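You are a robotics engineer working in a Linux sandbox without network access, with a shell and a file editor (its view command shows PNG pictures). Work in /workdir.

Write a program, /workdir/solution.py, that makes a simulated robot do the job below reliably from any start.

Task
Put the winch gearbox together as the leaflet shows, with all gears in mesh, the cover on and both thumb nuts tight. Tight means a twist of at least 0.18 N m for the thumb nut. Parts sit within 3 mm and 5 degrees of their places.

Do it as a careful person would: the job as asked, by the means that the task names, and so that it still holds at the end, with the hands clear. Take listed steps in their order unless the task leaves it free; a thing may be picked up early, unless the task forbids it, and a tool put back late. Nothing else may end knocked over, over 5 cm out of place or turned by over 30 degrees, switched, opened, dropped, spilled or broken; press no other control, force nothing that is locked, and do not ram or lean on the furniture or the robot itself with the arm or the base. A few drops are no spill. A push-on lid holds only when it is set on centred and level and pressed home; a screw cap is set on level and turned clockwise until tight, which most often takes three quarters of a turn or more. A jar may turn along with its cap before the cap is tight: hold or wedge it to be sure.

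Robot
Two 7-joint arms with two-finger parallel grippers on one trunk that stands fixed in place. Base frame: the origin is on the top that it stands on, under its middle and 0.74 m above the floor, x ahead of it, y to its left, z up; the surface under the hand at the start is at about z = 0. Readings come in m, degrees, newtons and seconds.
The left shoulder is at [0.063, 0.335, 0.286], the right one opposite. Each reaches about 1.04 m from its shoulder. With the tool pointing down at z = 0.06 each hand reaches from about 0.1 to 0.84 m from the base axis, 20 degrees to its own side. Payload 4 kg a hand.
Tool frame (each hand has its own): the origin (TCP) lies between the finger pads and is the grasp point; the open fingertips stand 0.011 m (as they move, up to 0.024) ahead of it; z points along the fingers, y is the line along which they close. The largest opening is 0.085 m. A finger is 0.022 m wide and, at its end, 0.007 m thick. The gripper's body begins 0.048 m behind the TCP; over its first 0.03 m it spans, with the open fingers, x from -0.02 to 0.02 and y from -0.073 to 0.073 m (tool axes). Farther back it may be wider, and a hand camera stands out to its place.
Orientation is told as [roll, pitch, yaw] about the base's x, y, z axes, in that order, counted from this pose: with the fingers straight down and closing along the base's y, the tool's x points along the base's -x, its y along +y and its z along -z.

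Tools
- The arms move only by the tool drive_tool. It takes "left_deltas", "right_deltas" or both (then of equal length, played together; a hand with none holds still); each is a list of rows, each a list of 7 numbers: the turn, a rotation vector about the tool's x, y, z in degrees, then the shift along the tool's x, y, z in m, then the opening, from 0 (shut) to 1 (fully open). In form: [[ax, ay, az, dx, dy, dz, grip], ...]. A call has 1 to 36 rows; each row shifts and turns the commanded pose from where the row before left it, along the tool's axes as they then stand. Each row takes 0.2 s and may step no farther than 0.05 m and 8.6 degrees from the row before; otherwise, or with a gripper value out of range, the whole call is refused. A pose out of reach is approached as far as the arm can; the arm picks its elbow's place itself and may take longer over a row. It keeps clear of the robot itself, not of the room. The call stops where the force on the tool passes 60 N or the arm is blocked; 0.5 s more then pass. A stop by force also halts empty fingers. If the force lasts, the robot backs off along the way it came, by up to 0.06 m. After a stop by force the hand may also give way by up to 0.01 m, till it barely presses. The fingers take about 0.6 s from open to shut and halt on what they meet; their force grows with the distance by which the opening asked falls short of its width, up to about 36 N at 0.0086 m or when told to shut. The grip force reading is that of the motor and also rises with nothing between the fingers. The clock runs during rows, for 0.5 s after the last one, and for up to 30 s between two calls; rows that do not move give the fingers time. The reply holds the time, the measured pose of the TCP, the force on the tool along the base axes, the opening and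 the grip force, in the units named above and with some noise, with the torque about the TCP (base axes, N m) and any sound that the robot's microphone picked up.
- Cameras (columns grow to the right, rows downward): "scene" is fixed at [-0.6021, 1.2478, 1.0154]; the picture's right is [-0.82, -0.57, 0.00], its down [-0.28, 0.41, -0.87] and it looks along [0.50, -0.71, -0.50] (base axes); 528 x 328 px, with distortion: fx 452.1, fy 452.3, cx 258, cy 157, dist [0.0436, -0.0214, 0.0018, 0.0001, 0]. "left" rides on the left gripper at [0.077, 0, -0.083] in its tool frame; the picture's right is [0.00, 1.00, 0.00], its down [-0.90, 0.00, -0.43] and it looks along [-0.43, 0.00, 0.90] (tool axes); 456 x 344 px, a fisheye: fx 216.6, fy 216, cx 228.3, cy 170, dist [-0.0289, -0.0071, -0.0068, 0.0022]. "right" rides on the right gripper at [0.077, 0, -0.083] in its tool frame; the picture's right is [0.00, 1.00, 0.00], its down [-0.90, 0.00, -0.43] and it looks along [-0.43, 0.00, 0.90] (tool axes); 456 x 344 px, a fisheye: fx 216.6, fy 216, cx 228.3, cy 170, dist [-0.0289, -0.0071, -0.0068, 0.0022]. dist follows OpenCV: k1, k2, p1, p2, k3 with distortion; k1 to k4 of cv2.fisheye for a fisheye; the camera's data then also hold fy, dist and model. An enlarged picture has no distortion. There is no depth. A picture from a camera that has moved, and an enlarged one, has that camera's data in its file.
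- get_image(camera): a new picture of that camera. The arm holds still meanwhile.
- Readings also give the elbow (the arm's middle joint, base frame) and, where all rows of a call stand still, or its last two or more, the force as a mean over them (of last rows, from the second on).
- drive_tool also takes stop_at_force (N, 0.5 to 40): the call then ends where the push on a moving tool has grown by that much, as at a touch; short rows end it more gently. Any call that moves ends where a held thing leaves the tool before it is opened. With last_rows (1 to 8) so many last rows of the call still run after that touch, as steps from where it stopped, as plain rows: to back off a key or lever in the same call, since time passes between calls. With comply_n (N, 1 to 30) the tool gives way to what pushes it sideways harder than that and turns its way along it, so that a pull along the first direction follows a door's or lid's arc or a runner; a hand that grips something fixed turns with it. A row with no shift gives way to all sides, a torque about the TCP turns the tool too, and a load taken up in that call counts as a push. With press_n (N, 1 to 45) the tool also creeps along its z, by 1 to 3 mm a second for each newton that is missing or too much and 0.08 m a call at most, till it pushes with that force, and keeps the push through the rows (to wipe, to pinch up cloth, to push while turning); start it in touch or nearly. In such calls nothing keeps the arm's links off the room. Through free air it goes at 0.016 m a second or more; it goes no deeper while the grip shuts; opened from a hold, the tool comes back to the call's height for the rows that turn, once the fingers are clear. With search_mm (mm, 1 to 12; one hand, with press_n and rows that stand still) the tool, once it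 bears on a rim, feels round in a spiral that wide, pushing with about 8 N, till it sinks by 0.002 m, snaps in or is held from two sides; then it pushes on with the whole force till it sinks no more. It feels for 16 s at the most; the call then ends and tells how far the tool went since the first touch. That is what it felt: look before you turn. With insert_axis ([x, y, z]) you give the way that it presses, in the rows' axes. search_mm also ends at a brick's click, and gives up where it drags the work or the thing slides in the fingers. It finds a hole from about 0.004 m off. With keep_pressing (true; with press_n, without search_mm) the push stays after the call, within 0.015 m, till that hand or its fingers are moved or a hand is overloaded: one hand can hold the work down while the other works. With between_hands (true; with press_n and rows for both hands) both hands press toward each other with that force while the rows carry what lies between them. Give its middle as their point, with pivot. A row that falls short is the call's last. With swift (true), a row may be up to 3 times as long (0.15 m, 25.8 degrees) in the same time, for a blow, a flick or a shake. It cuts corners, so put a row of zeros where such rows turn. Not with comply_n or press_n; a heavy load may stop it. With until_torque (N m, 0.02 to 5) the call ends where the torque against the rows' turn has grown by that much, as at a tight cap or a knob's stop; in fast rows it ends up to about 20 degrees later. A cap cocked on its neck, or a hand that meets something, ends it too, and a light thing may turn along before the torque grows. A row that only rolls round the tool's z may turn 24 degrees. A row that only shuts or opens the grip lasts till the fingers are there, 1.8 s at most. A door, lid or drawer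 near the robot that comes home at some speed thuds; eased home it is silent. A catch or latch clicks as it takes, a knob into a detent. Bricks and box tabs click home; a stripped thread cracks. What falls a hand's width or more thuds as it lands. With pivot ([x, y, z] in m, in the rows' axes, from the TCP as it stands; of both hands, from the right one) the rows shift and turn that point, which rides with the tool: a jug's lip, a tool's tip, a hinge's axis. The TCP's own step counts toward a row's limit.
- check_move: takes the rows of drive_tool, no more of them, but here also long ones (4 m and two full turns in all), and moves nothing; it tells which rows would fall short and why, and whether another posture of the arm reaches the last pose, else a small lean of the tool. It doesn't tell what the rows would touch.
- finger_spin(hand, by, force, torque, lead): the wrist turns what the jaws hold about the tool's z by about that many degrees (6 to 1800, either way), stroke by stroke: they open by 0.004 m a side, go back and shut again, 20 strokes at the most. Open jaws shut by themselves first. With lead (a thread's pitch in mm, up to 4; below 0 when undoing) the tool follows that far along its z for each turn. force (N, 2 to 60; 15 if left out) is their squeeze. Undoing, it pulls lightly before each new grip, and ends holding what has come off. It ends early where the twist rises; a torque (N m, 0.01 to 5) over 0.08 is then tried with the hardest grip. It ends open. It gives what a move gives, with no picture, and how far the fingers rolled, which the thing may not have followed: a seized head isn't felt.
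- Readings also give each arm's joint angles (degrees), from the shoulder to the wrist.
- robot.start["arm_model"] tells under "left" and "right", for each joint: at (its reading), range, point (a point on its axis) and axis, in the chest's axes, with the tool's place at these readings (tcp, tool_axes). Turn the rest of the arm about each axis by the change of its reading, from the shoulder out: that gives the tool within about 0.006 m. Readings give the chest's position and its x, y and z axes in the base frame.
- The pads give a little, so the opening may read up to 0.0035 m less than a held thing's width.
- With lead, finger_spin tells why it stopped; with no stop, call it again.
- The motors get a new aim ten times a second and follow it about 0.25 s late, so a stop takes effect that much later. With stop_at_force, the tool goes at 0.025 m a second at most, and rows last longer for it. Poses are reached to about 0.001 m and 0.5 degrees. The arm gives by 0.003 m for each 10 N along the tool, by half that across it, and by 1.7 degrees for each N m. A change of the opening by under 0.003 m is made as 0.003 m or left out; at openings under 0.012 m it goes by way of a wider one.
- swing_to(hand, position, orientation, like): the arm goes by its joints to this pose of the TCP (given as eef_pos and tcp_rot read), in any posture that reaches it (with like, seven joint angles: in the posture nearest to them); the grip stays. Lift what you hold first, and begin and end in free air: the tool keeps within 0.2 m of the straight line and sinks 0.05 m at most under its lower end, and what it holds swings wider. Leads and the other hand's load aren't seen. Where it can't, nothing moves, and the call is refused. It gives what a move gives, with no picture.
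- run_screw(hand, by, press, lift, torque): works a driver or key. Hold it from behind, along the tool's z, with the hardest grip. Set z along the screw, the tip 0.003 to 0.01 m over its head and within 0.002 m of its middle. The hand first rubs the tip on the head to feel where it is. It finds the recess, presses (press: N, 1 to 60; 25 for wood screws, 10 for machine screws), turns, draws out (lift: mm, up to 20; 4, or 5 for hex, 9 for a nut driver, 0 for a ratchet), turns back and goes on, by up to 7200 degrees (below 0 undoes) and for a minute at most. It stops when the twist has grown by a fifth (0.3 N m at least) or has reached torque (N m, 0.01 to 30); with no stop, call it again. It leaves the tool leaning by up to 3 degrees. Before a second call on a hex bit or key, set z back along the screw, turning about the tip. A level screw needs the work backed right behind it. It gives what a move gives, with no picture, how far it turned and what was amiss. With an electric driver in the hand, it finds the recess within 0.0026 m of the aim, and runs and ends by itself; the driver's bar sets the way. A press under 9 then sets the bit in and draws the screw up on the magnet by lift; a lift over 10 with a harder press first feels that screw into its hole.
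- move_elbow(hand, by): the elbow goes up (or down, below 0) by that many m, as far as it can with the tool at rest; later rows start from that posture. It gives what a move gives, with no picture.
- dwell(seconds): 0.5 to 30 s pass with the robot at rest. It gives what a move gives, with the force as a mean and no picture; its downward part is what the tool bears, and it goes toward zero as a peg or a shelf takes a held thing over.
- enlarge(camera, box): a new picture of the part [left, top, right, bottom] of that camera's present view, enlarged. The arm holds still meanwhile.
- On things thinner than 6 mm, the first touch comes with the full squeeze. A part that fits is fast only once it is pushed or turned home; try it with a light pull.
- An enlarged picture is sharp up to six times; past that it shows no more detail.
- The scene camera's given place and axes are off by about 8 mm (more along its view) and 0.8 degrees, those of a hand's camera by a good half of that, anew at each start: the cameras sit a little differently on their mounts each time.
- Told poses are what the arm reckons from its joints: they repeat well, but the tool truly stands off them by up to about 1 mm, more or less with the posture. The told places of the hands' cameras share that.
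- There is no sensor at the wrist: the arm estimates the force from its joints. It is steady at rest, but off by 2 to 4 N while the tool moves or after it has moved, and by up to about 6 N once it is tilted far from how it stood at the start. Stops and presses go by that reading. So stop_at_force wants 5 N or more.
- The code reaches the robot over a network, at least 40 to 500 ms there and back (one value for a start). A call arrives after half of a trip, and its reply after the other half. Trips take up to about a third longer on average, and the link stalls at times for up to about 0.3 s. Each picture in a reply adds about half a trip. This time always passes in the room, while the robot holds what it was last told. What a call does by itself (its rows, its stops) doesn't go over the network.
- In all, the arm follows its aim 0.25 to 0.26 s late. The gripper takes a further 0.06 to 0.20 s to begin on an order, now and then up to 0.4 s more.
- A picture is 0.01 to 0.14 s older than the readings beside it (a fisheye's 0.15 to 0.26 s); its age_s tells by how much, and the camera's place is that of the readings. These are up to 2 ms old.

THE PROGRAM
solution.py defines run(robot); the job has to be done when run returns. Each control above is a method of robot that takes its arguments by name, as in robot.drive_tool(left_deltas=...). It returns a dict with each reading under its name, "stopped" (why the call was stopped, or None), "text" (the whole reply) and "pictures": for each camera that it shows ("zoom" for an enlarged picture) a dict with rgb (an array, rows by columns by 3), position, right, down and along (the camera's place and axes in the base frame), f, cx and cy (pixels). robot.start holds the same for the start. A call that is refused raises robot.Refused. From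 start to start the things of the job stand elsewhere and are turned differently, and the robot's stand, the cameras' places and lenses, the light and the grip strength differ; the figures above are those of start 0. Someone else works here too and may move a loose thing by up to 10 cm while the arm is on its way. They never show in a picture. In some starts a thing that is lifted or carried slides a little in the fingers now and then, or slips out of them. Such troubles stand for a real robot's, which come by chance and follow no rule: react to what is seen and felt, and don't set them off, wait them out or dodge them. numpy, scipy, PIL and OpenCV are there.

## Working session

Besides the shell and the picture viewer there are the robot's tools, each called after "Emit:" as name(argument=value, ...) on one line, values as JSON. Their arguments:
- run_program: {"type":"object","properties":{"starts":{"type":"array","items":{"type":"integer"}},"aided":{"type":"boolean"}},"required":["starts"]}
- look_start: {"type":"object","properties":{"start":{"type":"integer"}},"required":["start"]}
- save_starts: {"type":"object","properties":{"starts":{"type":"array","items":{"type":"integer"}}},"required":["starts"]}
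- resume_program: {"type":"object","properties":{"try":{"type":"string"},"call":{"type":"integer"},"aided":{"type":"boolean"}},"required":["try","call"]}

Start 0 reads:
clock: 0.0
left_eef_pos: [0.4828, 0.4004, 0.2897]
left_tcp_rot: [0.0, 0.0, 0.1]
left_wrist_force: [0.0, 0.0, 0.0]
left_torque: [0.0, 0.0, 0.0]
left_finger_gap: 0.0851
left_gripper_force: 0.3
left_joint angles: [29.7, 23.6, 57.7, 90.1, -20.3, 77.5, -149.8]
left_elbow: [0.2149, 0.2513, 0.669]
right_eef_pos: [0.3724, -0.0513, 0.3243]
right_tcp_rot: [0.0, 0.0, 0.0]
right_wrist_force: [0.0, 0.0, 0.0]
right_torque: [0.0, 0.0, 0.0]
right_finger_gap: 0.0851
right_gripper_force: 0.1
right_joint angles: [34.0, 15.6, -10.2, 85.2, 2.8, 79.4, 135.7]
right_elbow: [0.1559, -0.272, 0.691]
chest position: [-0.0, 0.0, 0.2857]
chest axes: [[1.0, 0.0, 0.0], [0.0, 1.0, 0.0], [0.0, 0.0, 1.0]]
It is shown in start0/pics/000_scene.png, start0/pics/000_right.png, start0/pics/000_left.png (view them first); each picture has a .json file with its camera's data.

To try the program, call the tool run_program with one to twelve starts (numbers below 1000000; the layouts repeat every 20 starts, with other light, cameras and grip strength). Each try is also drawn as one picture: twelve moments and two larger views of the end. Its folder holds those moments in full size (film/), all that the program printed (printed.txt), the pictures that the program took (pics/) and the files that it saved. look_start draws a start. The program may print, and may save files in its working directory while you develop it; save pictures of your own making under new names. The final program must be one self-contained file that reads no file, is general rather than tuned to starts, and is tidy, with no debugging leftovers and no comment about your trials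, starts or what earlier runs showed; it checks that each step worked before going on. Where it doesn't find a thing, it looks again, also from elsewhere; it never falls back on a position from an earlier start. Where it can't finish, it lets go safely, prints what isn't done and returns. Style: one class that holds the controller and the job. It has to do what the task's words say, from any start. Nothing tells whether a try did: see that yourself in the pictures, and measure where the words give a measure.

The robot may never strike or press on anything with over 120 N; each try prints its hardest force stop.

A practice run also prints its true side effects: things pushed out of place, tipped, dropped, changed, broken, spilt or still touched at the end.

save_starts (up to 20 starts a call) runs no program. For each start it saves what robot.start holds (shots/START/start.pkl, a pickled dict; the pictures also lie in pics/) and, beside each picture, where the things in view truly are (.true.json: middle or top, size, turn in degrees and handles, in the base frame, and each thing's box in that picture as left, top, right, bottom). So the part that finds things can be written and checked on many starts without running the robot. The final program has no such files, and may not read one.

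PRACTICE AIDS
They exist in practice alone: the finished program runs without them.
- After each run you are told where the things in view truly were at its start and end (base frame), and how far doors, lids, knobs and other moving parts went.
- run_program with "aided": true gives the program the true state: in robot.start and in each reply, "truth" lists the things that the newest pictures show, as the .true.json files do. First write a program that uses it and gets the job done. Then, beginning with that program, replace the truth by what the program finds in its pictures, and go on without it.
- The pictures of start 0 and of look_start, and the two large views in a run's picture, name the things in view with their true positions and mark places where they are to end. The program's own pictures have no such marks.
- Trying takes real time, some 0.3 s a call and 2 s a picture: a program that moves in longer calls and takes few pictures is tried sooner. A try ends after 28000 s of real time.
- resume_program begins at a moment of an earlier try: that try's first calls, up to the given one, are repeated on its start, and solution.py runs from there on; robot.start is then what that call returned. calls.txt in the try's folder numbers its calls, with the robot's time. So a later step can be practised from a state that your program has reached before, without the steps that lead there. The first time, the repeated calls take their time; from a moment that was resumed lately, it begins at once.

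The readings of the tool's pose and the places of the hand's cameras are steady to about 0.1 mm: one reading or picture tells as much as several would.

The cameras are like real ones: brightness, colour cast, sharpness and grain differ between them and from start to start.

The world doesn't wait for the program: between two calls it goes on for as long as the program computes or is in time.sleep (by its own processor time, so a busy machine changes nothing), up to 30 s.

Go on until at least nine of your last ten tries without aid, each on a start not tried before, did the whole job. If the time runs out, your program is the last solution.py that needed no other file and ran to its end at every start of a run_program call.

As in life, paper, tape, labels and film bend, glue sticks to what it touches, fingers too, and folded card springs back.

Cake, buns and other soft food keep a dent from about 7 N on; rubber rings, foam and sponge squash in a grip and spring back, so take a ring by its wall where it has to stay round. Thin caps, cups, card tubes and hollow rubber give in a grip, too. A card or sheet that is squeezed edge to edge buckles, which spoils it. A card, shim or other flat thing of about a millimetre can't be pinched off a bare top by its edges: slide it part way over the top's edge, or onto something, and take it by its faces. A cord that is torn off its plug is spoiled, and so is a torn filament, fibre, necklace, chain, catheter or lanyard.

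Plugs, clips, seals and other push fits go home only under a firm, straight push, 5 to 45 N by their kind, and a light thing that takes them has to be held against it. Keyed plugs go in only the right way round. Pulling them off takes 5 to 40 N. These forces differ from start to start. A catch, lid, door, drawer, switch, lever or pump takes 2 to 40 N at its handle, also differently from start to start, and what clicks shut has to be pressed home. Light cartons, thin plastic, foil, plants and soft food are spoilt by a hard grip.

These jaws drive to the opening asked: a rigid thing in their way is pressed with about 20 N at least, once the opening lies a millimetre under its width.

```bash
cd /workdir; ls -laR . | head -50; cat start0/pics/*.json; nproc; free -g; python3 -V; pip list 2>/dev/null
```

```text
.:
total 16
drwxr-xr-x  4 agent agent 4096 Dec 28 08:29 .
drwxr-xr-x 22 root  root  4096 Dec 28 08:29 ..
drwxr-xr-x  2 agent agent 4096 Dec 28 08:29 pics
drwxr-xr-x  3 agent agent 4096 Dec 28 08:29 start0

./pics:
total 8
drwxr-xr-x 2 agent agent 4096 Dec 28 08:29 .
drwxr-xr-x 4 agent agent 4096 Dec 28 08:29 ..

./start0:
total 12
drwxr-xr-x 3 agent agent 4096 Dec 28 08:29 .
drwxr-xr-x 4 agent agent 4096 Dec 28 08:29 ..
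drwxr-xr-x 2 agent agent 4096 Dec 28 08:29 pics

./start0/pics:
total 768
drwxr-xr-x 2 agent agent   4096 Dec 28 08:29 .
drwxr-xr-x 3 agent agent   4096 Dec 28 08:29 ..
-rw-r--r-- 1 agent agent    274 Jan  1  1970 000_left.json
-rw-r--r-- 1 agent agent 212746 Jan  1  1970 000_left.png
-rw-r--r-- 1 agent agent    273 Jan  1  1970 000_right.json
-rw-r--r-- 1 agent agent 235482 Jan  1  1970 000_right.png
-rw-r--r-- 1 agent agent    278 Jan  1  1970 000_scene.json
-rw-r--r-- 1 agent agent 313490 Jan  1  1970 000_scene.png
{"position": [0.4056, 0.4001, 0.373], "right": [-0.0018, 1.0, -0.0014], "down": [0.9019, 0.0021, 0.4318], "along": [0.4318, -0.0005, -0.9019], "f": 216.6, "cx": 228.3, "cy": 170.0, "fy": 216.0, "dist": [-0.0289, -0.0071, -0.0068, 0.0022], "model": "fisheye", "age_s": 0.234}{"position": [0.2964, -0.0502, 0.4069], "right": [-0.0009, 1.0, -0.0017], "down": [0.902, 0.0016, 0.4318], "along": [0.4318, -0.0011, -0.902], "f": 216.6, "cx": 228.3, "cy": 170.0, "fy": 216.0, "dist": [-0.0289, -0.0071, -0.0068, 0.0022], "model": "fisheye", "age_s": 0.22}{"position": [-0.6021, 1.2478, 1.0154], "right": [-0.8202, -0.5721, 0.0], "down": [-0.2848, 0.4083, -0.8673], "along": [0.4962, -0.7113, -0.4979], "f": 452.1, "cx": 258.0, "cy": 157.0, "fy": 452.3, "dist": [0.0436, -0.0214, 0.0018, 0.0001, 0], "model": "radial", "age_s": 0.095}2
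               total        used        free      shared  buff/cache   available
Mem:               3           0           3           0           0           3
Swap:              0           0           0
Python 3.13.15
```

View /workdir/start0/pics/000_scene.png

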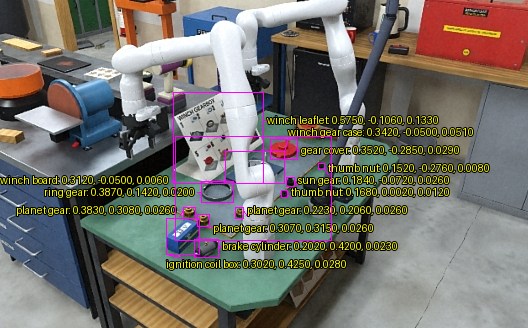

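View /workdir/start0/pics/000_right.png

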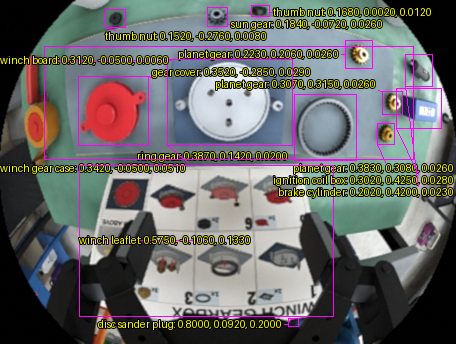

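View /workdir/start0/pics/000_left.png

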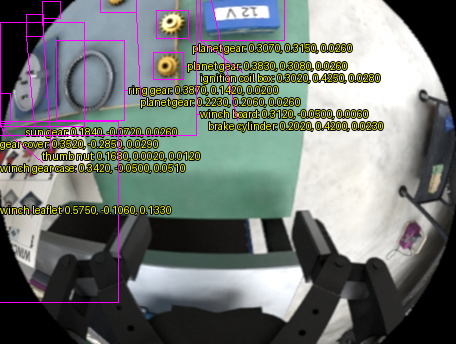

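Emit:
save_starts(starts=[0,1,2,3,4,5,6,7,8,9,10,11,12,13,14,15,16,17,18,19])

```text
shots/0: start.pkl, pics/000_scene.true.json, pics/000_right.true.json, pics/000_left.true.json
shots/1: start.pkl, pics/000_scene.true.json, pics/000_right.true.json, pics/000_left.true.json
shots/2: start.pkl, pics/000_scene.true.json, pics/000_right.true.json, pics/000_left.true.json
shots/3: start.pkl, pics/000_scene.true.json, pics/000_right.true.json, pics/000_left.true.json
shots/4: start.pkl, pics/000_scene.true.json, pics/000_right.true.json, pics/000_left.true.json
shots/5: start.pkl, pics/000_scene.true.json, pics/000_right.true.json, pics/000_left.true.json
shots/6: start.pkl, pics/000_scene.true.json, pics/000_right.true.json, pics/000_left.true.json
shots/7: start.pkl, pics/000_scene.true.json, pics/000_right.true.json, pics/000_left.true.json
shots/8: start.pkl, pics/000_scene.true.json, pics/000_right.true.json, pics/000_left.true.json
shots/9: start.pkl, pics/000_scene.true.json, pics/000_right.true.json, pics/000_left.true.json
shots/10: start.pkl, pics/000_scene.true.json, pics/000_right.true.json, pics/000_left.true.json
shots/11: start.pkl, pics/000_scene.true.json, pics/000_right.true.json, pics/000_left.true.json
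shots/12: start.pkl, pics/000_scene.true.json, pics/000_right.true.json, pics/000_left.true.json
shots/13: start.pkl, pics/000_scene.true.json, pics/000_right.true.json, pics/000_left.true.json
shots/14: start.pkl, pics/000_scene.true.json, pics/000_right.true.json, pics/000_left.true.json
shots/15: start.pkl, pics/000_scene.true.json, pics/000_right.true.json, pics/000_left.true.json
shots/16: start.pkl, pics/000_scene.true.json, pics/000_right.true.json, pics/000_left.true.json
shots/17: start.pkl, pics/000_scene.true.json, pics/000_right.true.json, pics/000_left.true.json
shots/18: start.pkl, pics/000_scene.true.json, pics/000_right.true.json, pics/000_left.true.json
shots/19: start.pkl, pics/000_scene.true.json, pics/000_right.true.json, pics/000_left.true.json
```

```bash
cd /workdir; ls -R shots | head -30; cat shots/0/pics/*right*.true.json; python3 -c "
import numpy, scipy, cv2, PIL; print(numpy.__version__, scipy.__version__, cv2.__version__, PIL.__version__)"; python3 -c "import matplotlib"; python3 -c "import torch"; python3 -c "import sklearn"; which gcc g++ cc
```

```text
shots:
0
1
10
11
12
13
14
15
16
17
18
19
2
3
4
5
6
7
8
9

shots/0:
pics
start.pkl

shots/0/pics:
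000_left.json
000_left.png
000_left.true.json
{"time_s": 0.0, "things": [{"name": "ring gear", "centre": [0.387, 0.142, 0.02], "size": [0.123, 0.124, 0.016], "yaw": -95.0, "tilt": 0, "foot_top_z": [0.012, 0.028], "box": [294, 94, 356, 160]}, {"name": "sun gear", "centre": [0.184, -0.072, 0.026], "size": [0.034, 0.034, 0.027], "yaw": 75.0, "tilt": 0, "foot_top_z": [0.012, 0.039], "box": [207, 7, 227, 26]}, {"name": "planet gear", "centre": [0.383, 0.308, 0.026], "size": [0.041, 0.041, 0.027], "yaw": 56.0, "tilt": 0, "foot_top_z": [0.012, 0.039], "box": [377, 123, 394, 144]}, {"name": "planet gear", "centre": [0.307, 0.315, 0.026], "size": [0.041, 0.041, 0.027], "yaw": -145.0, "tilt": 0, "foot_top_z": [0.012, 0.039], "box": [382, 91, 402, 114]}, {"name": "planet gear", "centre": [0.223, 0.206, 0.026], "size": [0.041, 0.041, 0.027], "yaw": -38.0, "tilt": 0, "foot_top_z": [0.012, 0.039], "box": [345, 40, 372, 68]}, {"name": "gear cover", "centre": [0.352, -0.285, 0.029], "size": [0.175, 0.124, 0.034], "yaw": -72.0, "tilt": 0, "foot_top_z": [0.012, 0.046], "box": [78, 76, 148, 145]}, {"name": "thumb nut", "centre": [0.152, -0.276, 0.008], "size": [0.027, 0.027, 0.015], "yaw": -47.0, "tilt": 0, "foot_top_z": [0.0, 0.015], "box": [105, 9, 125, 27]}, {"name": "thumb nut", "centre": [0.168, 0.002, 0.012], "size": [0.027, 0.027, 0.015], "yaw": 90.0, "tilt": 54, "foot_top_z": [-0.003, 0.028], "box": [251, 5, 269, 16]}, {"name": "winch gear case", "centre": [0.342, -0.05, 0.051], "size": [0.2, 0.16, 0.077], "yaw": -90.0, "tilt": 0, "foot_top_z": [0.012, 0.089], "box": [167, 59, 292, 145]}, {"name": "winch leaflet", "centre": [0.575, -0.106, 0.133], "size": [0.42, 0.193, 0.265], "yaw": -88.0, "tilt": 0, "foot_top_z": [0.0, 0.265], "box": [79, 165, 333, 316]}, {"name": "ignition coil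 box", "centre": [0.302, 0.425, 0.028], "size": [0.11, 0.05, 0.055], "yaw": -84.0, "tilt": 0, "foot_top_z": [0.0, 0.055], "box": [396, 88, 441, 128]}, {"name": "winch board", "centre": [0.312, -0.05, 0.006], "size": [0.74, 0.27, 0.012], "yaw": -90.0, "tilt": 0, "foot_top_z": [0.0, 0.012], "box": [44, 46, 413, 159]}, {"name": "brake cylinder", "centre": [0.202, 0.42, 0.023], "size": [0.092, 0.038, 0.046], "yaw": -102.0, "tilt": 0, "foot_top_z": [0.0, 0.046], "box": [405, 54, 432, 86]}, {"name": "disc sander plug", "centre": [0.8, 0.092, 0.2], "size": [0.036, 0.04, 0.043], "yaw": 180.0, "tilt": 90, "foot_top_z": [0.18, 0.22], "box": [288, 318, 298, 326]}]}2.3.5 1.16.1 4.12.0 12.3.0Traceback (most recent call last):
  File "<string>", line 1, in <module>
    import matplotlib
ModuleNotFoundError: No module named 'matplotlib'
Traceback (most recent call last):
  File "<string>", line 1, in <module>
    import torch
ModuleNotFoundError: No module named 'torch'
Traceback (most recent call last):
  File "<string>", line 1, in <module>
    import sklearn
ModuleNotFoundError: No module named 'sklearn'
which: no gcc in (/usr/local/sbin:/usr/local/bin:/usr/sbin:/usr/bin:/sbin:/bin)
which: no g++ in (/usr/local/sbin:/usr/local/bin:/usr/sbin:/usr/bin:/sbin:/bin)
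which: no cc in (/usr/local/sbin:/usr/local/bin:/usr/sbin:/usr/bin:/sbin:/bin)
```

```bash
cd /workdir; mkdir -p tools tmp; cat > tools/summ.py <<'E'
import json,pickle,glob
for s in range(20):
    st=pickle.load(open(f'shots/{s}/start.pkl','rb'))
    things={}
    for c in ('scene','right','left'):
        for t in json.load(open(f'shots/{s}/pics/000_{c}.true.json'))['things']:
            things[(t['name'],tuple(t['centre']))]=t
    print('---',s, 'L',st['left_eef_pos'],st['left_tcp_rot'],'R',st['right_eef_pos'],st['right_tcp_rot'])
    for k in sorted(things):
        t=things[k]
        print('   ',t['name'],t['centre'],t['size'],t['yaw'],t['tilt'],t['foot_top_z'], {a:b for a,b in t.items() if a not in('name','centre','size','yaw','tilt','foot_top_z','box')} or '')
E
python3 tools/summ.py | head -150; python3 -c "
import pickle
st=pickle.load(open('shots/0/start.pkl','rb'))
for k,v in st.items():
    if k!='pictures': print(k,repr(v))
for k,v in st['pictures'].items(): print(k,{a:(b if a!='rgb' else b.shape) for a,b in v.items()})
"
```

```text
--- 0 L [0.4828, 0.4004, 0.2897] [0.0, 0.0, 0.1] R [0.3724, -0.0513, 0.3243] [0.0, 0.0, 0.0]
    brake cylinder [0.202, 0.42, 0.023] [0.092, 0.038, 0.046] -102.0 0 [0.0, 0.046] 
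    disc sander plug [0.8, 0.092, 0.2] [0.036, 0.04, 0.043] 180.0 90 [0.18, 0.22] 
    gear cover [0.352, -0.285, 0.029] [0.175, 0.124, 0.034] -72.0 0 [0.012, 0.046] 
    ignition coil box [0.302, 0.425, 0.028] [0.11, 0.05, 0.055] -84.0 0 [0.0, 0.055] 
    planet gear [0.223, 0.206, 0.026] [0.041, 0.041, 0.027] -38.0 0 [0.012, 0.039] 
    planet gear [0.307, 0.315, 0.026] [0.041, 0.041, 0.027] -145.0 0 [0.012, 0.039] 
    planet gear [0.383, 0.308, 0.026] [0.041, 0.041, 0.027] 56.0 0 [0.012, 0.039] 
    ring gear [0.387, 0.142, 0.02] [0.123, 0.124, 0.016] -95.0 0 [0.012, 0.028] 
    sun gear [0.184, -0.072, 0.026] [0.034, 0.034, 0.027] 75.0 0 [0.012, 0.039] 
    thumb nut [0.152, -0.276, 0.008] [0.027, 0.027, 0.015] -47.0 0 [0.0, 0.015] 
    thumb nut [0.168, 0.002, 0.012] [0.027, 0.027, 0.015] 90.0 54 [-0.003, 0.028] 
    winch board [0.312, -0.05, 0.006] [0.74, 0.27, 0.012] -90.0 0 [0.0, 0.012] 
    winch gear case [0.342, -0.05, 0.051] [0.2, 0.16, 0.077] -90.0 0 [0.012, 0.089] 
    winch leaflet [0.575, -0.106, 0.133] [0.42, 0.193, 0.265] -88.0 0 [0.0, 0.265] 
--- 1 L [0.4639, 0.2827, 0.2849] [0.0, 0.0, 0.1] R [0.4559, -0.0573, 0.2586] [0.0, 0.0, -0.1]
    brake cylinder [0.202, 0.37, 0.023] [0.092, 0.038, 0.046] -102.0 0 [0.0, 0.046] 
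stopped None
text 'clock: 0.0\nleft_eef_pos: [0.4828, 0.4004, 0.2897]\nleft_tcp_rot: [0.0, 0.0, 0.1]\nleft_wrist_force: [0.0, 0.0, 0.0]\nleft_torque: [0.0, 0.0, 0.0]\nleft_finger_gap: 0.0851\nleft_gripper_force: 0.3\nleft_joint angles: [29.7, 23.6, 57.7, 90.1, -20.3, 77.5, -149.8]\nleft_elbow: [0.2149, 0.2513, 0.669]\nright_eef_pos: [0.3724, -0.0513, 0.3243]\nright_tcp_rot: [0.0, 0.0, 0.0]\nright_wrist_force: [0.0, 0.0, 0.0]\nright_torque: [0.0, 0.0, 0.0]\nright_finger_gap: 0.0851\nright_gripper_force: 0.1\nright_joint angles: [34.0, 15.6, -10.2, 85.2, 2.8, 79.4, 135.7]\nright_elbow: [0.1559, -0.272, 0.691]\nchest position: [-0.0, 0.0, 0.2857]\nchest axes: [[1.0, 0.0, 0.0], [0.0, 1.0, 0.0], [0.0, 0.0, 1.0]]'
clock 0.0
left_eef_pos [0.4828, 0.4004, 0.2897]
left_tcp_rot [0.0, 0.0, 0.1]
left_wrist_force [0.0, 0.0, 0.0]
left_torque [0.0, 0.0, 0.0]
left_finger_gap 0.0851
left_gripper_force 0.3
left_joint angles [29.7, 23.6, 57.7, 90.1, -20.3, 77.5, -149.8]
left_elbow [0.2149, 0.2513, 0.669]
right_eef_pos [0.3724, -0.0513, 0.3243]
right_tcp_rot [0.0, 0.0, 0.0]
right_wrist_force [0.0, 0.0, 0.0]
right_torque [0.0, 0.0, 0.0]
right_finger_gap 0.0851
right_gripper_force 0.1
right_joint angles [34.0, 15.6, -10.2, 85.2, 2.8, 79.4, 135.7]
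right_elbow [0.1559, -0.272, 0.691]
chest position [-0.0, 0.0, 0.2857]
chest axes [[1.0, 0.0, 0.0], [0.0, 1.0, 0.0], [0.0, 0.0, 1.0]]
arm_model {'left': {'at': [29.73, 23.62, 57.7, 90.09, -20.26, 77.51, -149.84], 'range': [[-175.0, 175.0], [-126.0, 126.0], [-175.0, 175.0], [2.0, 145.0], [-175.0, 175.0], [-117.0, 117.0], [-175.0, 175.0]], 'point': [[0.06, 0.33, -0.1283], [0.0627, 0.3347, 0.0], [0.139, 0.2984, 0.1928], [0.2148, 0.2512, 0.3834], [0.3933, 0.3483, 0.3363], [0.4827, 0.4002, 0.3135], [0.4829, 0.4002, 0.146]], 'axis': [[0.0, 0.0, -1.0], [0.4959, 0.8684, 0.0], [0.3479, -0.1987, 0.9162], [-0.4076, 0.8481, 0.3386], [0.8437, 0.4916, -0.2156], [-0.5033, 0.8641, 0.0005], [0.0004, 0.0007, -1.0]], 'slides': [False, False, False, False, False, False, False], 'tcp': [0.4829, 0.4003, 0.004], 'tool_axes': [[-1.0, -0.0011, -0.0004], [-0.0011, 1.0, 0.0007], [0.0004, 0.0007, -1.0]]}, 'right': {'at': [33.96, 15.61, -10.2, 85.25, 2.78, 79.39, 135.72], 'range': [[-175.0, 175.0], [-126.0, 126.0], [-175.0, 175.0], [2.0, 145.0], [-175.0, 175.0], [-117.0, 117.0], [-175.0, 175.0]], 'point': [[0.06, -0.33, -0.1283], [0.063, -0.3345, 0.0], [0.1135, -0.3081, 0.2027], [0.1561, -0.2719, 0.4056], [0.2983, -0.1242, 0.3675], [0.3727, -0.0514, 0.348], [0.3725, -0.0512, 0.1806]], 'axis': [[0.0, 0.0, 1.0], [-0.5586, 0.8294, 0.0], [-0.2232, -0.1503, -0.9631], [-0.6912, 0.7211, 0.0476], [-0.7034, -0.6865, 0.184], [-0.6984, 0.7157, 0.0001], [0.0, -0.0001, 1.0]], 'slides': [False, False, False, False, False, False, False], 'tcp': [0.3725, -0.0512, 0.0385], 'tool_axes': [[-1.0, -0.0004, 0.0], [-0.0004, 1.0, 0.0001], [0.0, 0.0001, -1.0]]}}
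scene {'position': array([-0.6021,  1.2478,  1.0154]), 'right': array([-0.8202, -0.5721,  0.    ]), 'down': array([-0.2848,  0.4083, -0.8673]), 'along': array([ 0.4962, -0.7113, -0.4979]), 'f': 452.1, 'cx': 258.0, 'cy': 157.0, 'fy': 452.3, 'dist': array([ 0.0436, -0.0214,  0.0018,  0.0001,  0.    ]), 'model': 'radial', 'age_s': 0.095, 'rgb': (328, 528, 3)}
right {'position': array([ 0.2964, -0.0502,  0.4069]), 'right': array([-9.0e-04,  1.0e+00, -1.7e-03]), 'down': array([0.902 , 0.0016, 0.4318]), 'along': array([ 0.4318, -0.0011, -0.902 ]), 'f': 216.6, 'cx': 228.3, 'cy': 170.0, 'fy': 216.0, 'dist': array([-0.0289, -0.0071, -0.0068,  0.0022]), 'model': 'fisheye', 'age_s': 0.22, 'rgb': (344, 456, 3)}
left {'position': array([0.4056, 0.4001, 0.373 ]), 'right': array([-0.0018,  1.    , -0.0014]), 'down': array([0.9019, 0.0021, 0.4318]), 'along': array([ 4.318e-01, -5.000e-04, -9.019e-01]), 'f': 216.6, 'cx': 228.3, 'cy': 170.0, 'fy': 216.0, 'dist': array([-0.0289, -0.0071, -0.0068,  0.0022]), 'model': 'fisheye', 'age_s': 0.234, 'rgb': (344, 456, 3)}Traceback (most recent call last):
  File "/workdir/tools/summ.py", line 11, in <module>
    print('   ',t['name'],t['centre'],t['size'],t['yaw'],t['tilt'],t['foot_top_z'], {a:b for a,b in t.items() if a not in('name','centre','size','yaw','tilt','foot_top_z','box')} or '')
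                                      ~^^^^^^^^
KeyError: 'size'
```

```bash
cd /workdir; cat > tools/mont.py <<'E'
import sys,cv2,numpy as np
def mont(files,out,cols,scale=1.0):
    ims=[cv2.imread(f) for f in files]
    ims=[cv2.resize(i,None,fx=scale,fy=scale,interpolation=cv2.INTER_CUBIC if scale>1 else cv2.INTER_AREA) for i in ims]
    h=max(i.shape[0] for i in ims);w=max(i.shape[1] for i in ims)
    rows=(len(ims)+cols-1)//cols
    M=np.zeros((rows*h,cols*w,3),np.uint8)
    for k,i in enumerate(ims):
        M[k//cols*h:k//cols*h+i.shape[0],k%cols*w:k%cols*w+i.shape[1]]=i
        cv2.putText(M,'/'.join(files[k].split('/')[-3::2]),(k%cols*w+3,k//cols*h+12),0,0.4,(0,255,255),1)
    cv2.imwrite(out,M)
if __name__=='__main__':
    mont(sys.argv[4:],sys.argv[1],int(sys.argv[2]),float(sys.argv[3]))
E
python3 tools/mont.py tmp/a.png 4 1 $(for i in 0 1 2 3 4 5 6 7 8 9 10 11; do echo shots/$i/pics/000_right.png; done); python3 tools/mont.py tmp/b.png 3 1 $(for i in 0 1 2 3 4 5 6 7 8 9 10 11; do echo shots/$i/pics/000_scene.png; done)
```

```text
(no output)
```

```bash
cd /workdir; cat > tools/summ.py <<'E'
import json,pickle,glob
for s in range(20):
    st=pickle.load(open(f'shots/{s}/start.pkl','rb'))
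    things={}
    for c in ('scene','right','left'):
        for t in json.load(open(f'shots/{s}/pics/000_{c}.true.json'))['things']:
            things[(t['name'],tuple(t.get('centre',[])))]=t
    print('---',s, 'L',st['left_eef_pos'],'R',st['right_eef_pos'],st['left_joint angles'],st['right_joint angles'])
    for k in sorted(things):
        t=things[k]
        if 'size' not in t: print('   ',t); continue
        print('   ',t['name'],t['centre'],t['size'],t['yaw'],t['tilt'] or '', {a:b for a,b in t.items() if a not in('name','centre','size','yaw','tilt','foot_top_z','box')} or '')
E
python3 tools/summ.py > tmp/summ.txt; head -100 tmp/summ.txt; grep -E "case|---" tmp/summ.txt; grep nut tmp/summ.txt
```

```text
--- 0 L [0.4828, 0.4004, 0.2897] R [0.3724, -0.0513, 0.3243] [29.7, 23.6, 57.7, 90.1, -20.3, 77.5, -149.8] [34.0, 15.6, -10.2, 85.2, 2.8, 79.4, 135.7]
    brake cylinder [0.202, 0.42, 0.023] [0.092, 0.038, 0.046] -102.0  
    disc sander plug [0.8, 0.092, 0.2] [0.036, 0.04, 0.043] 180.0 90 
    gear cover [0.352, -0.285, 0.029] [0.175, 0.124, 0.034] -72.0  
    ignition coil box [0.302, 0.425, 0.028] [0.11, 0.05, 0.055] -84.0  
    planet gear [0.223, 0.206, 0.026] [0.041, 0.041, 0.027] -38.0  
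    planet gear [0.307, 0.315, 0.026] [0.041, 0.041, 0.027] -145.0  
    planet gear [0.383, 0.308, 0.026] [0.041, 0.041, 0.027] 56.0  
    ring gear [0.387, 0.142, 0.02] [0.123, 0.124, 0.016] -95.0  
    sun gear [0.184, -0.072, 0.026] [0.034, 0.034, 0.027] 75.0  
    thumb nut [0.152, -0.276, 0.008] [0.027, 0.027, 0.015] -47.0  
    thumb nut [0.168, 0.002, 0.012] [0.027, 0.027, 0.015] 90.0 54 
    winch board [0.312, -0.05, 0.006] [0.74, 0.27, 0.012] -90.0  
    winch gear case [0.342, -0.05, 0.051] [0.2, 0.16, 0.077] -90.0  
    winch leaflet [0.575, -0.106, 0.133] [0.42, 0.193, 0.265] -88.0  
--- 1 L [0.4639, 0.2827, 0.2849] R [0.4559, -0.0573, 0.2586] [-35.8, 26.6, -63.2, 91.9, 24.2, 76.6, 149.3] [20.8, 27.4, -21.5, 81.9, 10.2, 72.6, 136.8]
    brake cylinder [0.202, 0.37, 0.023] [0.092, 0.038, 0.046] -102.0  
    {'name': 'disc sander cord', 'centre': [0.847, 0.074, 0.148], 'corners': [[0.892, 0.122, 0.156], [0.799, 0.064, 0.143], [0.804, 0.046, 0.151], [0.898, 0.12, 0.16]], 'top_z': 0.17, 'box': [148, 311, 166, 324]}
    disc sander plug [0.8, 0.042, 0.2] [0.036, 0.04, 0.043] 180.0 90 
    gear cover [0.365, -0.41, 0.029] [0.175, 0.124, 0.034] -175.0  
    ignition coil box [0.302, 0.375, 0.028] [0.11, 0.05, 0.055] -84.0  
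    planet gear [0.201, 0.176, 0.026] [0.041, 0.041, 0.027] 95.0  
    planet gear [0.251, 0.25, 0.026] [0.041, 0.041, 0.027] -31.0  
    planet gear [0.393, 0.243, 0.026] [0.041, 0.041, 0.027] -179.0  
    ring gear [0.357, 0.1, 0.02] [0.123, 0.124, 0.016] -76.0  
    sun gear [0.183, -0.007, 0.026] [0.034, 0.034, 0.027] 172.0  
    thumb nut [0.163, -0.15, 0.008] [0.027, 0.027, 0.015] -63.0  
    thumb nut [0.181, -0.223, 0.02] [0.027, 0.027, 0.015] 168.0  
    winch board [0.312, -0.1, 0.006] [0.74, 0.27, 0.012] -90.0  
    winch gear case [0.342, -0.1, 0.051] [0.2, 0.16, 0.077] -90.0  
    winch leaflet [0.572, -0.077, 0.133] [0.42, 0.193, 0.265] -89.0  
--- 2 L [0.4179, 0.1909, 0.293] R [0.4516, -0.0863, 0.2883] [-8.0, 15.0, -37.1, 95.1, 9.3, 73.1, 149.1] [13.2, 24.6, -28.3, 81.8, 11.7, 76.6, 137.8]
    brake cylinder [0.202, 0.42, 0.023] [0.092, 0.038, 0.046] -102.0  
    gear cover [0.335, -0.342, 0.029] [0.175, 0.124, 0.034] -94.0  
    ignition coil box [0.302, 0.425, 0.028] [0.11, 0.05, 0.055] -84.0  
    planet gear [0.167, 0.138, 0.022] [0.041, 0.041, 0.027] 39.0 28 
    planet gear [0.242, 0.304, 0.026] [0.041, 0.041, 0.027] -162.0  
    planet gear [0.314, 0.303, 0.026] [0.041, 0.041, 0.027] 171.0  
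    ring gear [0.357, 0.15, 0.02] [0.123, 0.124, 0.016] -76.0  
    sun gear [0.163, -0.063, 0.02] [0.034, 0.034, 0.027] 147.0 28 
    thumb nut [0.183, -0.387, 0.02] [0.027, 0.027, 0.015] 104.0  
    thumb nut [0.221, -0.145, 0.02] [0.027, 0.027, 0.015] -131.0  
    winch board [0.312, -0.05, 0.006] [0.74, 0.27, 0.012] -90.0  
    winch gear case [0.342, -0.05, 0.051] [0.2, 0.16, 0.077] -90.0  
    winch leaflet [0.569, -0.132, 0.133] [0.42, 0.193, 0.265] -89.0  
--- 3 L [0.4133, 0.2012, 0.3606] R [0.4433, -0.1217, 0.314] [-28.7, 19.1, -67.3, 85.7, 17.6, 86.9, 141.5] [3.4, 21.6, -36.6, 82.9, 12.8, 79.6, 139.8]
    disc sander plug [0.8, 0.092, 0.2] [0.036, 0.04, 0.043] 180.0 90 
    gear cover [0.352, -0.285, 0.029] [0.175, 0.124, 0.034] -72.0  
    ignition coil box [0.302, 0.425, 0.028] [0.11, 0.05, 0.055] -84.0  
    planet gear [0.197, 0.119, 0.026] [0.041, 0.041, 0.027] 102.0  
    planet gear [0.31, 0.286, 0.026] [0.041, 0.041, 0.027] -42.0  
    planet gear [0.445, 0.287, 0.026] [0.041, 0.041, 0.027] 135.0  
    ring gear [0.357, 0.15, 0.02] [0.123, 0.124, 0.016] -76.0  
    sun gear [0.164, 0.02, 0.02] [0.034, 0.034, 0.027] 59.0 30 
    thumb nut [0.139, -0.255, 0.008] [0.027, 0.027, 0.015] 98.0  
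    thumb nut [0.187, -0.351, 0.02] [0.027, 0.027, 0.015] -98.0  
    winch board [0.312, -0.05, 0.006] [0.74, 0.27, 0.012] -90.0  
    winch gear case [0.342, -0.05, 0.051] [0.2, 0.16, 0.077] -90.0  
    winch leaflet [0.566, -0.048, 0.133] [0.42, 0.193, 0.265] -89.0  
--- 4 L [0.4172, 0.192, 0.2801] R [0.41, -0.208, 0.3376] [-5.5, 14.9, -33.5, 97.1, 8.6, 70.6, 150.0] [-32.9, 21.2, -72.6, 90.2, 20.3, 83.5, 139.0]
    brake cylinder [0.202, 0.32, 0.023] [0.092, 0.038, 0.046] -102.0  
    gear cover [0.334, -0.404, 0.029] [0.175, 0.124, 0.034] -77.0  
    ignition coil box [0.302, 0.325, 0.028] [0.11, 0.05, 0.055] -84.0  
    planet gear [0.165, 0.153, 0.021] [0.041, 0.041, 0.027] 71.0 26 
    planet gear [0.365, 0.205, 0.026] [0.041, 0.041, 0.027] 84.0  
    planet gear [0.437, 0.183, 0.026] [0.041, 0.041, 0.027] 119.0  
    ring gear [0.357, 0.05, 0.02] [0.123, 0.124, 0.016] -76.0  
    sun gear [0.197, -0.266, 0.026] [0.034, 0.034, 0.027] 88.0  
    thumb nut [0.132, -0.42, 0.008] [0.027, 0.027, 0.015] 162.0  
    thumb nut [0.222, -0.21, 0.02] [0.027, 0.027, 0.015] 12.0  
    winch board [0.312, -0.15, 0.006] [0.74, 0.27, 0.012] -90.0  
    winch gear case [0.342, -0.15, 0.051] [0.2, 0.16, 0.077] -90.0  
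    winch leaflet [0.576, -0.202, 0.133] [0.42, 0.193, 0.265] -88.0  
--- 5 L [0.4112, 0.2054, 0.3551] R [0.3573, -0.1177, 0.3649] [1.6, 9.4, -21.4, 88.0, 3.4, 83.3, 157.0] [14.7, 8.4, -24.4, 87.5, 3.5, 84.8, 140.8]
    disc sander plug [0.8, 0.092, 0.2] [0.036, 0.04, 0.043] 180.0 90 
    gear cover [0.342, -0.277, 0.029] [0.175, 0.124, 0.034] -31.0  
    ignition coil box [0.302, 0.425, 0.028] [0.11, 0.05, 0.055] -84.0  
    planet gear [0.203, -0.009, 0.026] [0.041, 0.041, 0.027] -55.0  
    planet gear [0.311, 0.313, 0.026] [0.041, 0.041, 0.027] -6.0  
    planet gear [0.413, 0.319, 0.026] [0.041, 0.041, 0.027] -150.0  
    ring gear [0.368, 0.158, 0.02] [0.123, 0.124, 0.016] -40.0  
    sun gear [0.134, -0.182, 0.014] [0.034, 0.034, 0.027] 178.0  
    thumb nut [0.133, -0.244, 0.008] [0.027, 0.027, 0.015] -63.0  
    thumb nut [0.178, -0.325, 0.02] [0.027, 0.027, 0.015] -140.0  
    winch board [0.312, -0.05, 0.006] [0.74, 0.27, 0.012] -90.0  
    winch gear case [0.342, -0.05, 0.051] [0.2, 0.16, 0.077] -90.0  
    winch leaflet [0.574, -0.043, 0.133] [0.42, 0.193, 0.265] -90.0  
--- 6 L [0.3837, 0.3853, 0.3353] R [0.3762, -0.0136, 0.338] [67.6, 15.8, 97.7, 100.2, -15.8, 82.2, -147.4] [45.5, 18.7, 1.0, 78.1, -0.3, 83.3, 135.4]
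    brake cylinder [0.202, 0.47, 0.023] [0.092, 0.038, 0.046] -102.0  
    gear cover [0.35, -0.293, 0.029] [0.175, 0.124, 0.034] -3.0  
    ignition coil box [0.302, 0.475, 0.028] [0.11, 0.05, 0.055] -84.0  
    planet gear [0.221, 0.076, 0.026] [0.041, 0.041, 0.027] -2.0  
    planet gear [0.291, 0.384, 0.021] [0.041, 0.041, 0.027] -97.0 23 
    planet gear [0.369, 0.337, 0.026] [0.041, 0.041, 0.027] -131.0  
    ring gear [0.357, 0.2, 0.02] [0.123, 0.124, 0.016] -76.0  
    sun gear [0.191, 0.231, 0.026] [0.034, 0.034, 0.027] -21.0  
    thumb nut [0.128, -0.172, 0.008] [0.027, 0.027, 0.015] 163.0  
    thumb nut [0.192, -0.023, 0.02] [0.027, 0.027, 0.015] -109.0  
    winch board [0.312, 0.0, 0.006] [0.74, 0.27, 0.012] -90.0  
    winch gear case [0.342, 0.0, 0.051] [0.2, 0.16, 0.077] -90.0  
--- 0 L [0.4828, 0.4004, 0.2897] R [0.3724, -0.0513, 0.3243] [29.7, 23.6, 57.7, 90.1, -20.3, 77.5, -149.8] [34.0, 15.6, -10.2, 85.2, 2.8, 79.4, 135.7]
    winch gear case [0.342, -0.05, 0.051] [0.2, 0.16, 0.077] -90.0  
--- 1 L [0.4639, 0.2827, 0.2849] R [0.4559, -0.0573, 0.2586] [-35.8, 26.6, -63.2, 91.9, 24.2, 76.6, 149.3] [20.8, 27.4, -21.5, 81.9, 10.2, 72.6, 136.8]
    winch gear case [0.342, -0.1, 0.051] [0.2, 0.16, 0.077] -90.0  
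--- 2 L [0.4179, 0.1909, 0.293] R [0.4516, -0.0863, 0.2883] [-8.0, 15.0, -37.1, 95.1, 9.3, 73.1, 149.1] [13.2, 24.6, -28.3, 81.8, 11.7, 76.6, 137.8]
    winch gear case [0.342, -0.05, 0.051] [0.2, 0.16, 0.077] -90.0  
--- 3 L [0.4133, 0.2012, 0.3606] R [0.4433, -0.1217, 0.314] [-28.7, 19.1, -67.3, 85.7, 17.6, 86.9, 141.5] [3.4, 21.6, -36.6, 82.9, 12.8, 79.6, 139.8]
    winch gear case [0.342, -0.05, 0.051] [0.2, 0.16, 0.077] -90.0  
--- 4 L [0.4172, 0.192, 0.2801] R [0.41, -0.208, 0.3376] [-5.5, 14.9, -33.5, 97.1, 8.6, 70.6, 150.0] [-32.9, 21.2, -72.6, 90.2, 20.3, 83.5, 139.0]
    winch gear case [0.342, -0.15, 0.051] [0.2, 0.16, 0.077] -90.0  
--- 5 L [0.4112, 0.2054, 0.3551] R [0.3573, -0.1177, 0.3649] [1.6, 9.4, -21.4, 88.0, 3.4, 83.3, 157.0] [14.7, 8.4, -24.4, 87.5, 3.5, 84.8, 140.8]
    winch gear case [0.342, -0.05, 0.051] [0.2, 0.16, 0.077] -90.0  
--- 6 L [0.3837, 0.3853, 0.3353] R [0.3762, -0.0136, 0.338] [67.6, 15.8, 97.7, 100.2, -15.8, 82.2, -147.4] [45.5, 18.7, 1.0, 78.1, -0.3, 83.3, 135.4]
    winch gear case [0.342, 0.0, 0.051] [0.2, 0.16, 0.077] -90.0  
--- 7 L [0.4076, 0.2118, 0.313] R [0.4303, -0.1636, 0.2693] [-6.7, 10.7, -30.5, 95.2, 5.7, 75.6, 155.2] [-5.4, 20.0, -40.3, 94.5, 13.8, 70.4, 142.1]
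    winch gear case [0.342, -0.1, 0.051] [0.2, 0.16, 0.077] -90.0  
--- 8 L [0.4276, 0.3358, 0.3448] R [0.453, -0.0796, 0.36] [-55.6, 36.1, -95.9, 89.6, 36.0, 93.8, 141.0] [22.2, 22.1, -16.3, 70.1, 6.1, 88.6, 142.6]
    winch gear case [0.342, -0.05, 0.051] [0.2, 0.16, 0.077] -90.0  
--- 9 L [0.4294, 0.1659, 0.3178] R [0.4951, -0.2256, 0.2957] [-5.6, 17.4, -39.7, 88.2, 11.3, 78.5, 144.7] [-25.0, 33.3, -65.6, 83.0, 30.3, 82.8, 139.3]
    winch gear case [0.342, -0.15, 0.051] [0.2, 0.16, 0.077] -90.0  
--- 10 L [0.437, 0.3239, 0.2623] R [0.4454, -0.1156, 0.266] [-51.3, 36.0, -84.1, 99.8, 36.7, 78.7, 140.1] [5.5, 23.9, -34.3, 88.6, 13.9, 71.8, 138.0]
    winch gear case [0.342, -0.15, 0.051] [0.2, 0.16, 0.077] -90.0  
--- 11 L [0.3473, 0.4707, 0.3651] R [0.3739, 0.0419, 0.2949] [-20.3, 0.8, 6.2, 95.0, -0.1, 84.2, -153.5] [52.3, 25.0, 4.3, 76.6, -1.9, 78.5, 131.9]
    winch gear case [0.292, 0.0, 0.051] [0.2, 0.16, 0.077] -90.0  
--- 12 L [0.4507, 0.0879, 0.2963] R [0.3787, -0.261, 0.3422] [13.0, 24.0, -28.4, 81.0, 11.5, 77.8, 138.2] [121.5, -30.6, 74.8, 99.3, 29.5, 89.6, 130.7]
    winch gear case [0.342, -0.15, 0.051] [0.2, 0.16, 0.077] -90.0  
--- 13 L [0.4761, 0.2609, 0.2683] R [0.4275, -0.1688, 0.3589] [-20.6, 23.1, -42.8, 91.6, 16.3, 71.8, 155.0] [-9.0, 16.8, -44.6, 82.1, 11.7, 85.8, 144.8]
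    winch gear case [0.342, -0.15, 0.051] [0.2, 0.16, 0.077] -90.0  
--- 14 L [0.4269, 0.171, 0.3238] R [0.4462, -0.1115, 0.2804] [1.7, 14.7, -28.2, 88.3, 7.0, 78.8, 149.6] [7.0, 23.2, -32.9, 86.2, 12.9, 74.2, 138.7]
    winch gear case [0.342, -0.15, 0.051] [0.2, 0.16, 0.077] -90.0  
--- 15 L [0.446, 0.112, 0.2576] R [0.3686, -0.2769, 0.3432] [7.8, 24.1, -31.4, 89.3, 13.0, 70.4, 138.6] [115.7, -30.1, 71.6, 101.0, 28.6, 89.4, 132.8]
    winch gear case [0.342, -0.15, 0.051] [0.2, 0.16, 0.077] -90.0  
--- 16 L [0.5416, 0.0454, 0.3107] R [0.4155, -0.3503, 0.3111] [22.9, 36.7, -16.7, 55.4, 10.0, 89.0, 143.5] [116.1, -40.6, 76.5, 99.6, 39.2, 91.3, 137.4]
    winch gear case [0.292, -0.15, 0.051] [0.2, 0.16, 0.077] -90.0  
--- 17 L [0.4432, 0.3153, 0.3357] R [0.3745, -0.0362, 0.2834] [-50.0, 31.9, -85.9, 88.5, 31.8, 89.1, 144.3] [38.5, 18.2, -6.1, 89.1, 2.0, 72.8, 135.2]
    winch gear case [0.342, -0.05, 0.051] [0.2, 0.16, 0.077] -90.0  
--- 18 L [0.426, 0.1729, 0.3271] R [0.4519, -0.3022, 0.2764] [-5.0, 15.7, -37.1, 87.8, 9.5, 79.6, 147.2] [-46.2, 40.7, -88.6, 95.3, 40.9, 84.9, 133.7]
    winch gear case [0.292, -0.2, 0.051] [0.2, 0.16, 0.077] -90.0  
--- 19 L [0.4914, 0.2314, 0.2936] R [0.4184, -0.1912, 0.3285] [-19.0, 26.5, -49.3, 84.3, 20.2, 78.4, 148.7] [-22.8, 19.0, -59.8, 89.6, 16.5, 80.9, 141.7]
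    winch gear case [0.342, -0.15, 0.051] [0.2, 0.16, 0.077] -90.0  
    thumb nut [0.152, -0.276, 0.008] [0.027, 0.027, 0.015] -47.0  
    thumb nut [0.168, 0.002, 0.012] [0.027, 0.027, 0.015] 90.0 54 
    thumb nut [0.163, -0.15, 0.008] [0.027, 0.027, 0.015] -63.0  
    thumb nut [0.181, -0.223, 0.02] [0.027, 0.027, 0.015] 168.0  
    thumb nut [0.183, -0.387, 0.02] [0.027, 0.027, 0.015] 104.0  
    thumb nut [0.221, -0.145, 0.02] [0.027, 0.027, 0.015] -131.0  
    thumb nut [0.139, -0.255, 0.008] [0.027, 0.027, 0.015] 98.0  
    thumb nut [0.187, -0.351, 0.02] [0.027, 0.027, 0.015] -98.0  
    thumb nut [0.132, -0.42, 0.008] [0.027, 0.027, 0.015] 162.0  
    thumb nut [0.222, -0.21, 0.02] [0.027, 0.027, 0.015] 12.0  
    thumb nut [0.133, -0.244, 0.008] [0.027, 0.027, 0.015] -63.0  
    thumb nut [0.178, -0.325, 0.02] [0.027, 0.027, 0.015] -140.0  
    thumb nut [0.128, -0.172, 0.008] [0.027, 0.027, 0.015] 163.0  
    thumb nut [0.192, -0.023, 0.02] [0.027, 0.027, 0.015] -109.0  
    thumb nut [0.154, -0.349, 0.008] [0.027, 0.027, 0.015] 43.0  
    thumb nut [0.205, -0.189, 0.02] [0.027, 0.027, 0.015] 90.0  
    thumb nut [0.148, -0.259, 0.008] [0.027, 0.027, 0.015] 167.0  
    thumb nut [0.194, -0.353, 0.02] [0.027, 0.027, 0.015] 101.0  
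    thumb nut [0.129, -0.23, 0.008] [0.027, 0.027, 0.015] -103.0  
    thumb nut [0.153, -0.275, 0.008] [0.027, 0.027, 0.015] -109.0  
    thumb nut [0.167, 0.016, 0.012] [0.027, 0.027, 0.015] -79.0 54 
    thumb nut [0.216, -0.435, 0.02] [0.027, 0.027, 0.015] 178.0  
    thumb nut [0.096, -0.158, 0.008] [0.027, 0.027, 0.015] 101.0  
    thumb nut [0.172, -0.018, 0.02] [0.027, 0.027, 0.015] 24.0  
    thumb nut [0.183, -0.326, 0.02] [0.027, 0.027, 0.015] -141.0  
    thumb nut [0.205, -0.486, 0.02] [0.027, 0.027, 0.015] -154.0  
    thumb nut [0.162, -0.408, 0.008] [0.027, 0.027, 0.015] 88.0  
    thumb nut [0.18, -0.146, 0.02] [0.027, 0.027, 0.015] -24.0  
    thumb nut [0.222, -0.055, 0.02] [0.027, 0.027, 0.015] -169.0  
    thumb nut [0.236, -0.34, 0.02] [0.027, 0.027, 0.015] -57.0  
    thumb nut [0.213, -0.134, 0.02] [0.027, 0.027, 0.015] -178.0  
    thumb nut [0.22, -0.085, 0.02] [0.027, 0.027, 0.015] 31.0  
    thumb nut [0.159, -0.262, 0.02] [0.027, 0.027, 0.015] 162.0  
    thumb nut [0.161, -0.335, 0.02] [0.027, 0.027, 0.015] 121.0  
    thumb nut [0.166, -0.232, 0.01] [0.027, 0.027, 0.015] 117.0 26 
    thumb nut [0.207, -0.108, 0.02] [0.027, 0.027, 0.015] -174.0  
    thumb nut [0.09, -0.434, 0.008] [0.027, 0.027, 0.015] -77.0  
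    thumb nut [0.094, -0.162, 0.008] [0.027, 0.027, 0.015] 136.0 180 
    thumb nut [0.154, -0.298, 0.008] [0.027, 0.027, 0.015] 81.0  
    thumb nut [0.186, -0.237, 0.02] [0.027, 0.027, 0.015] -40.0  
```

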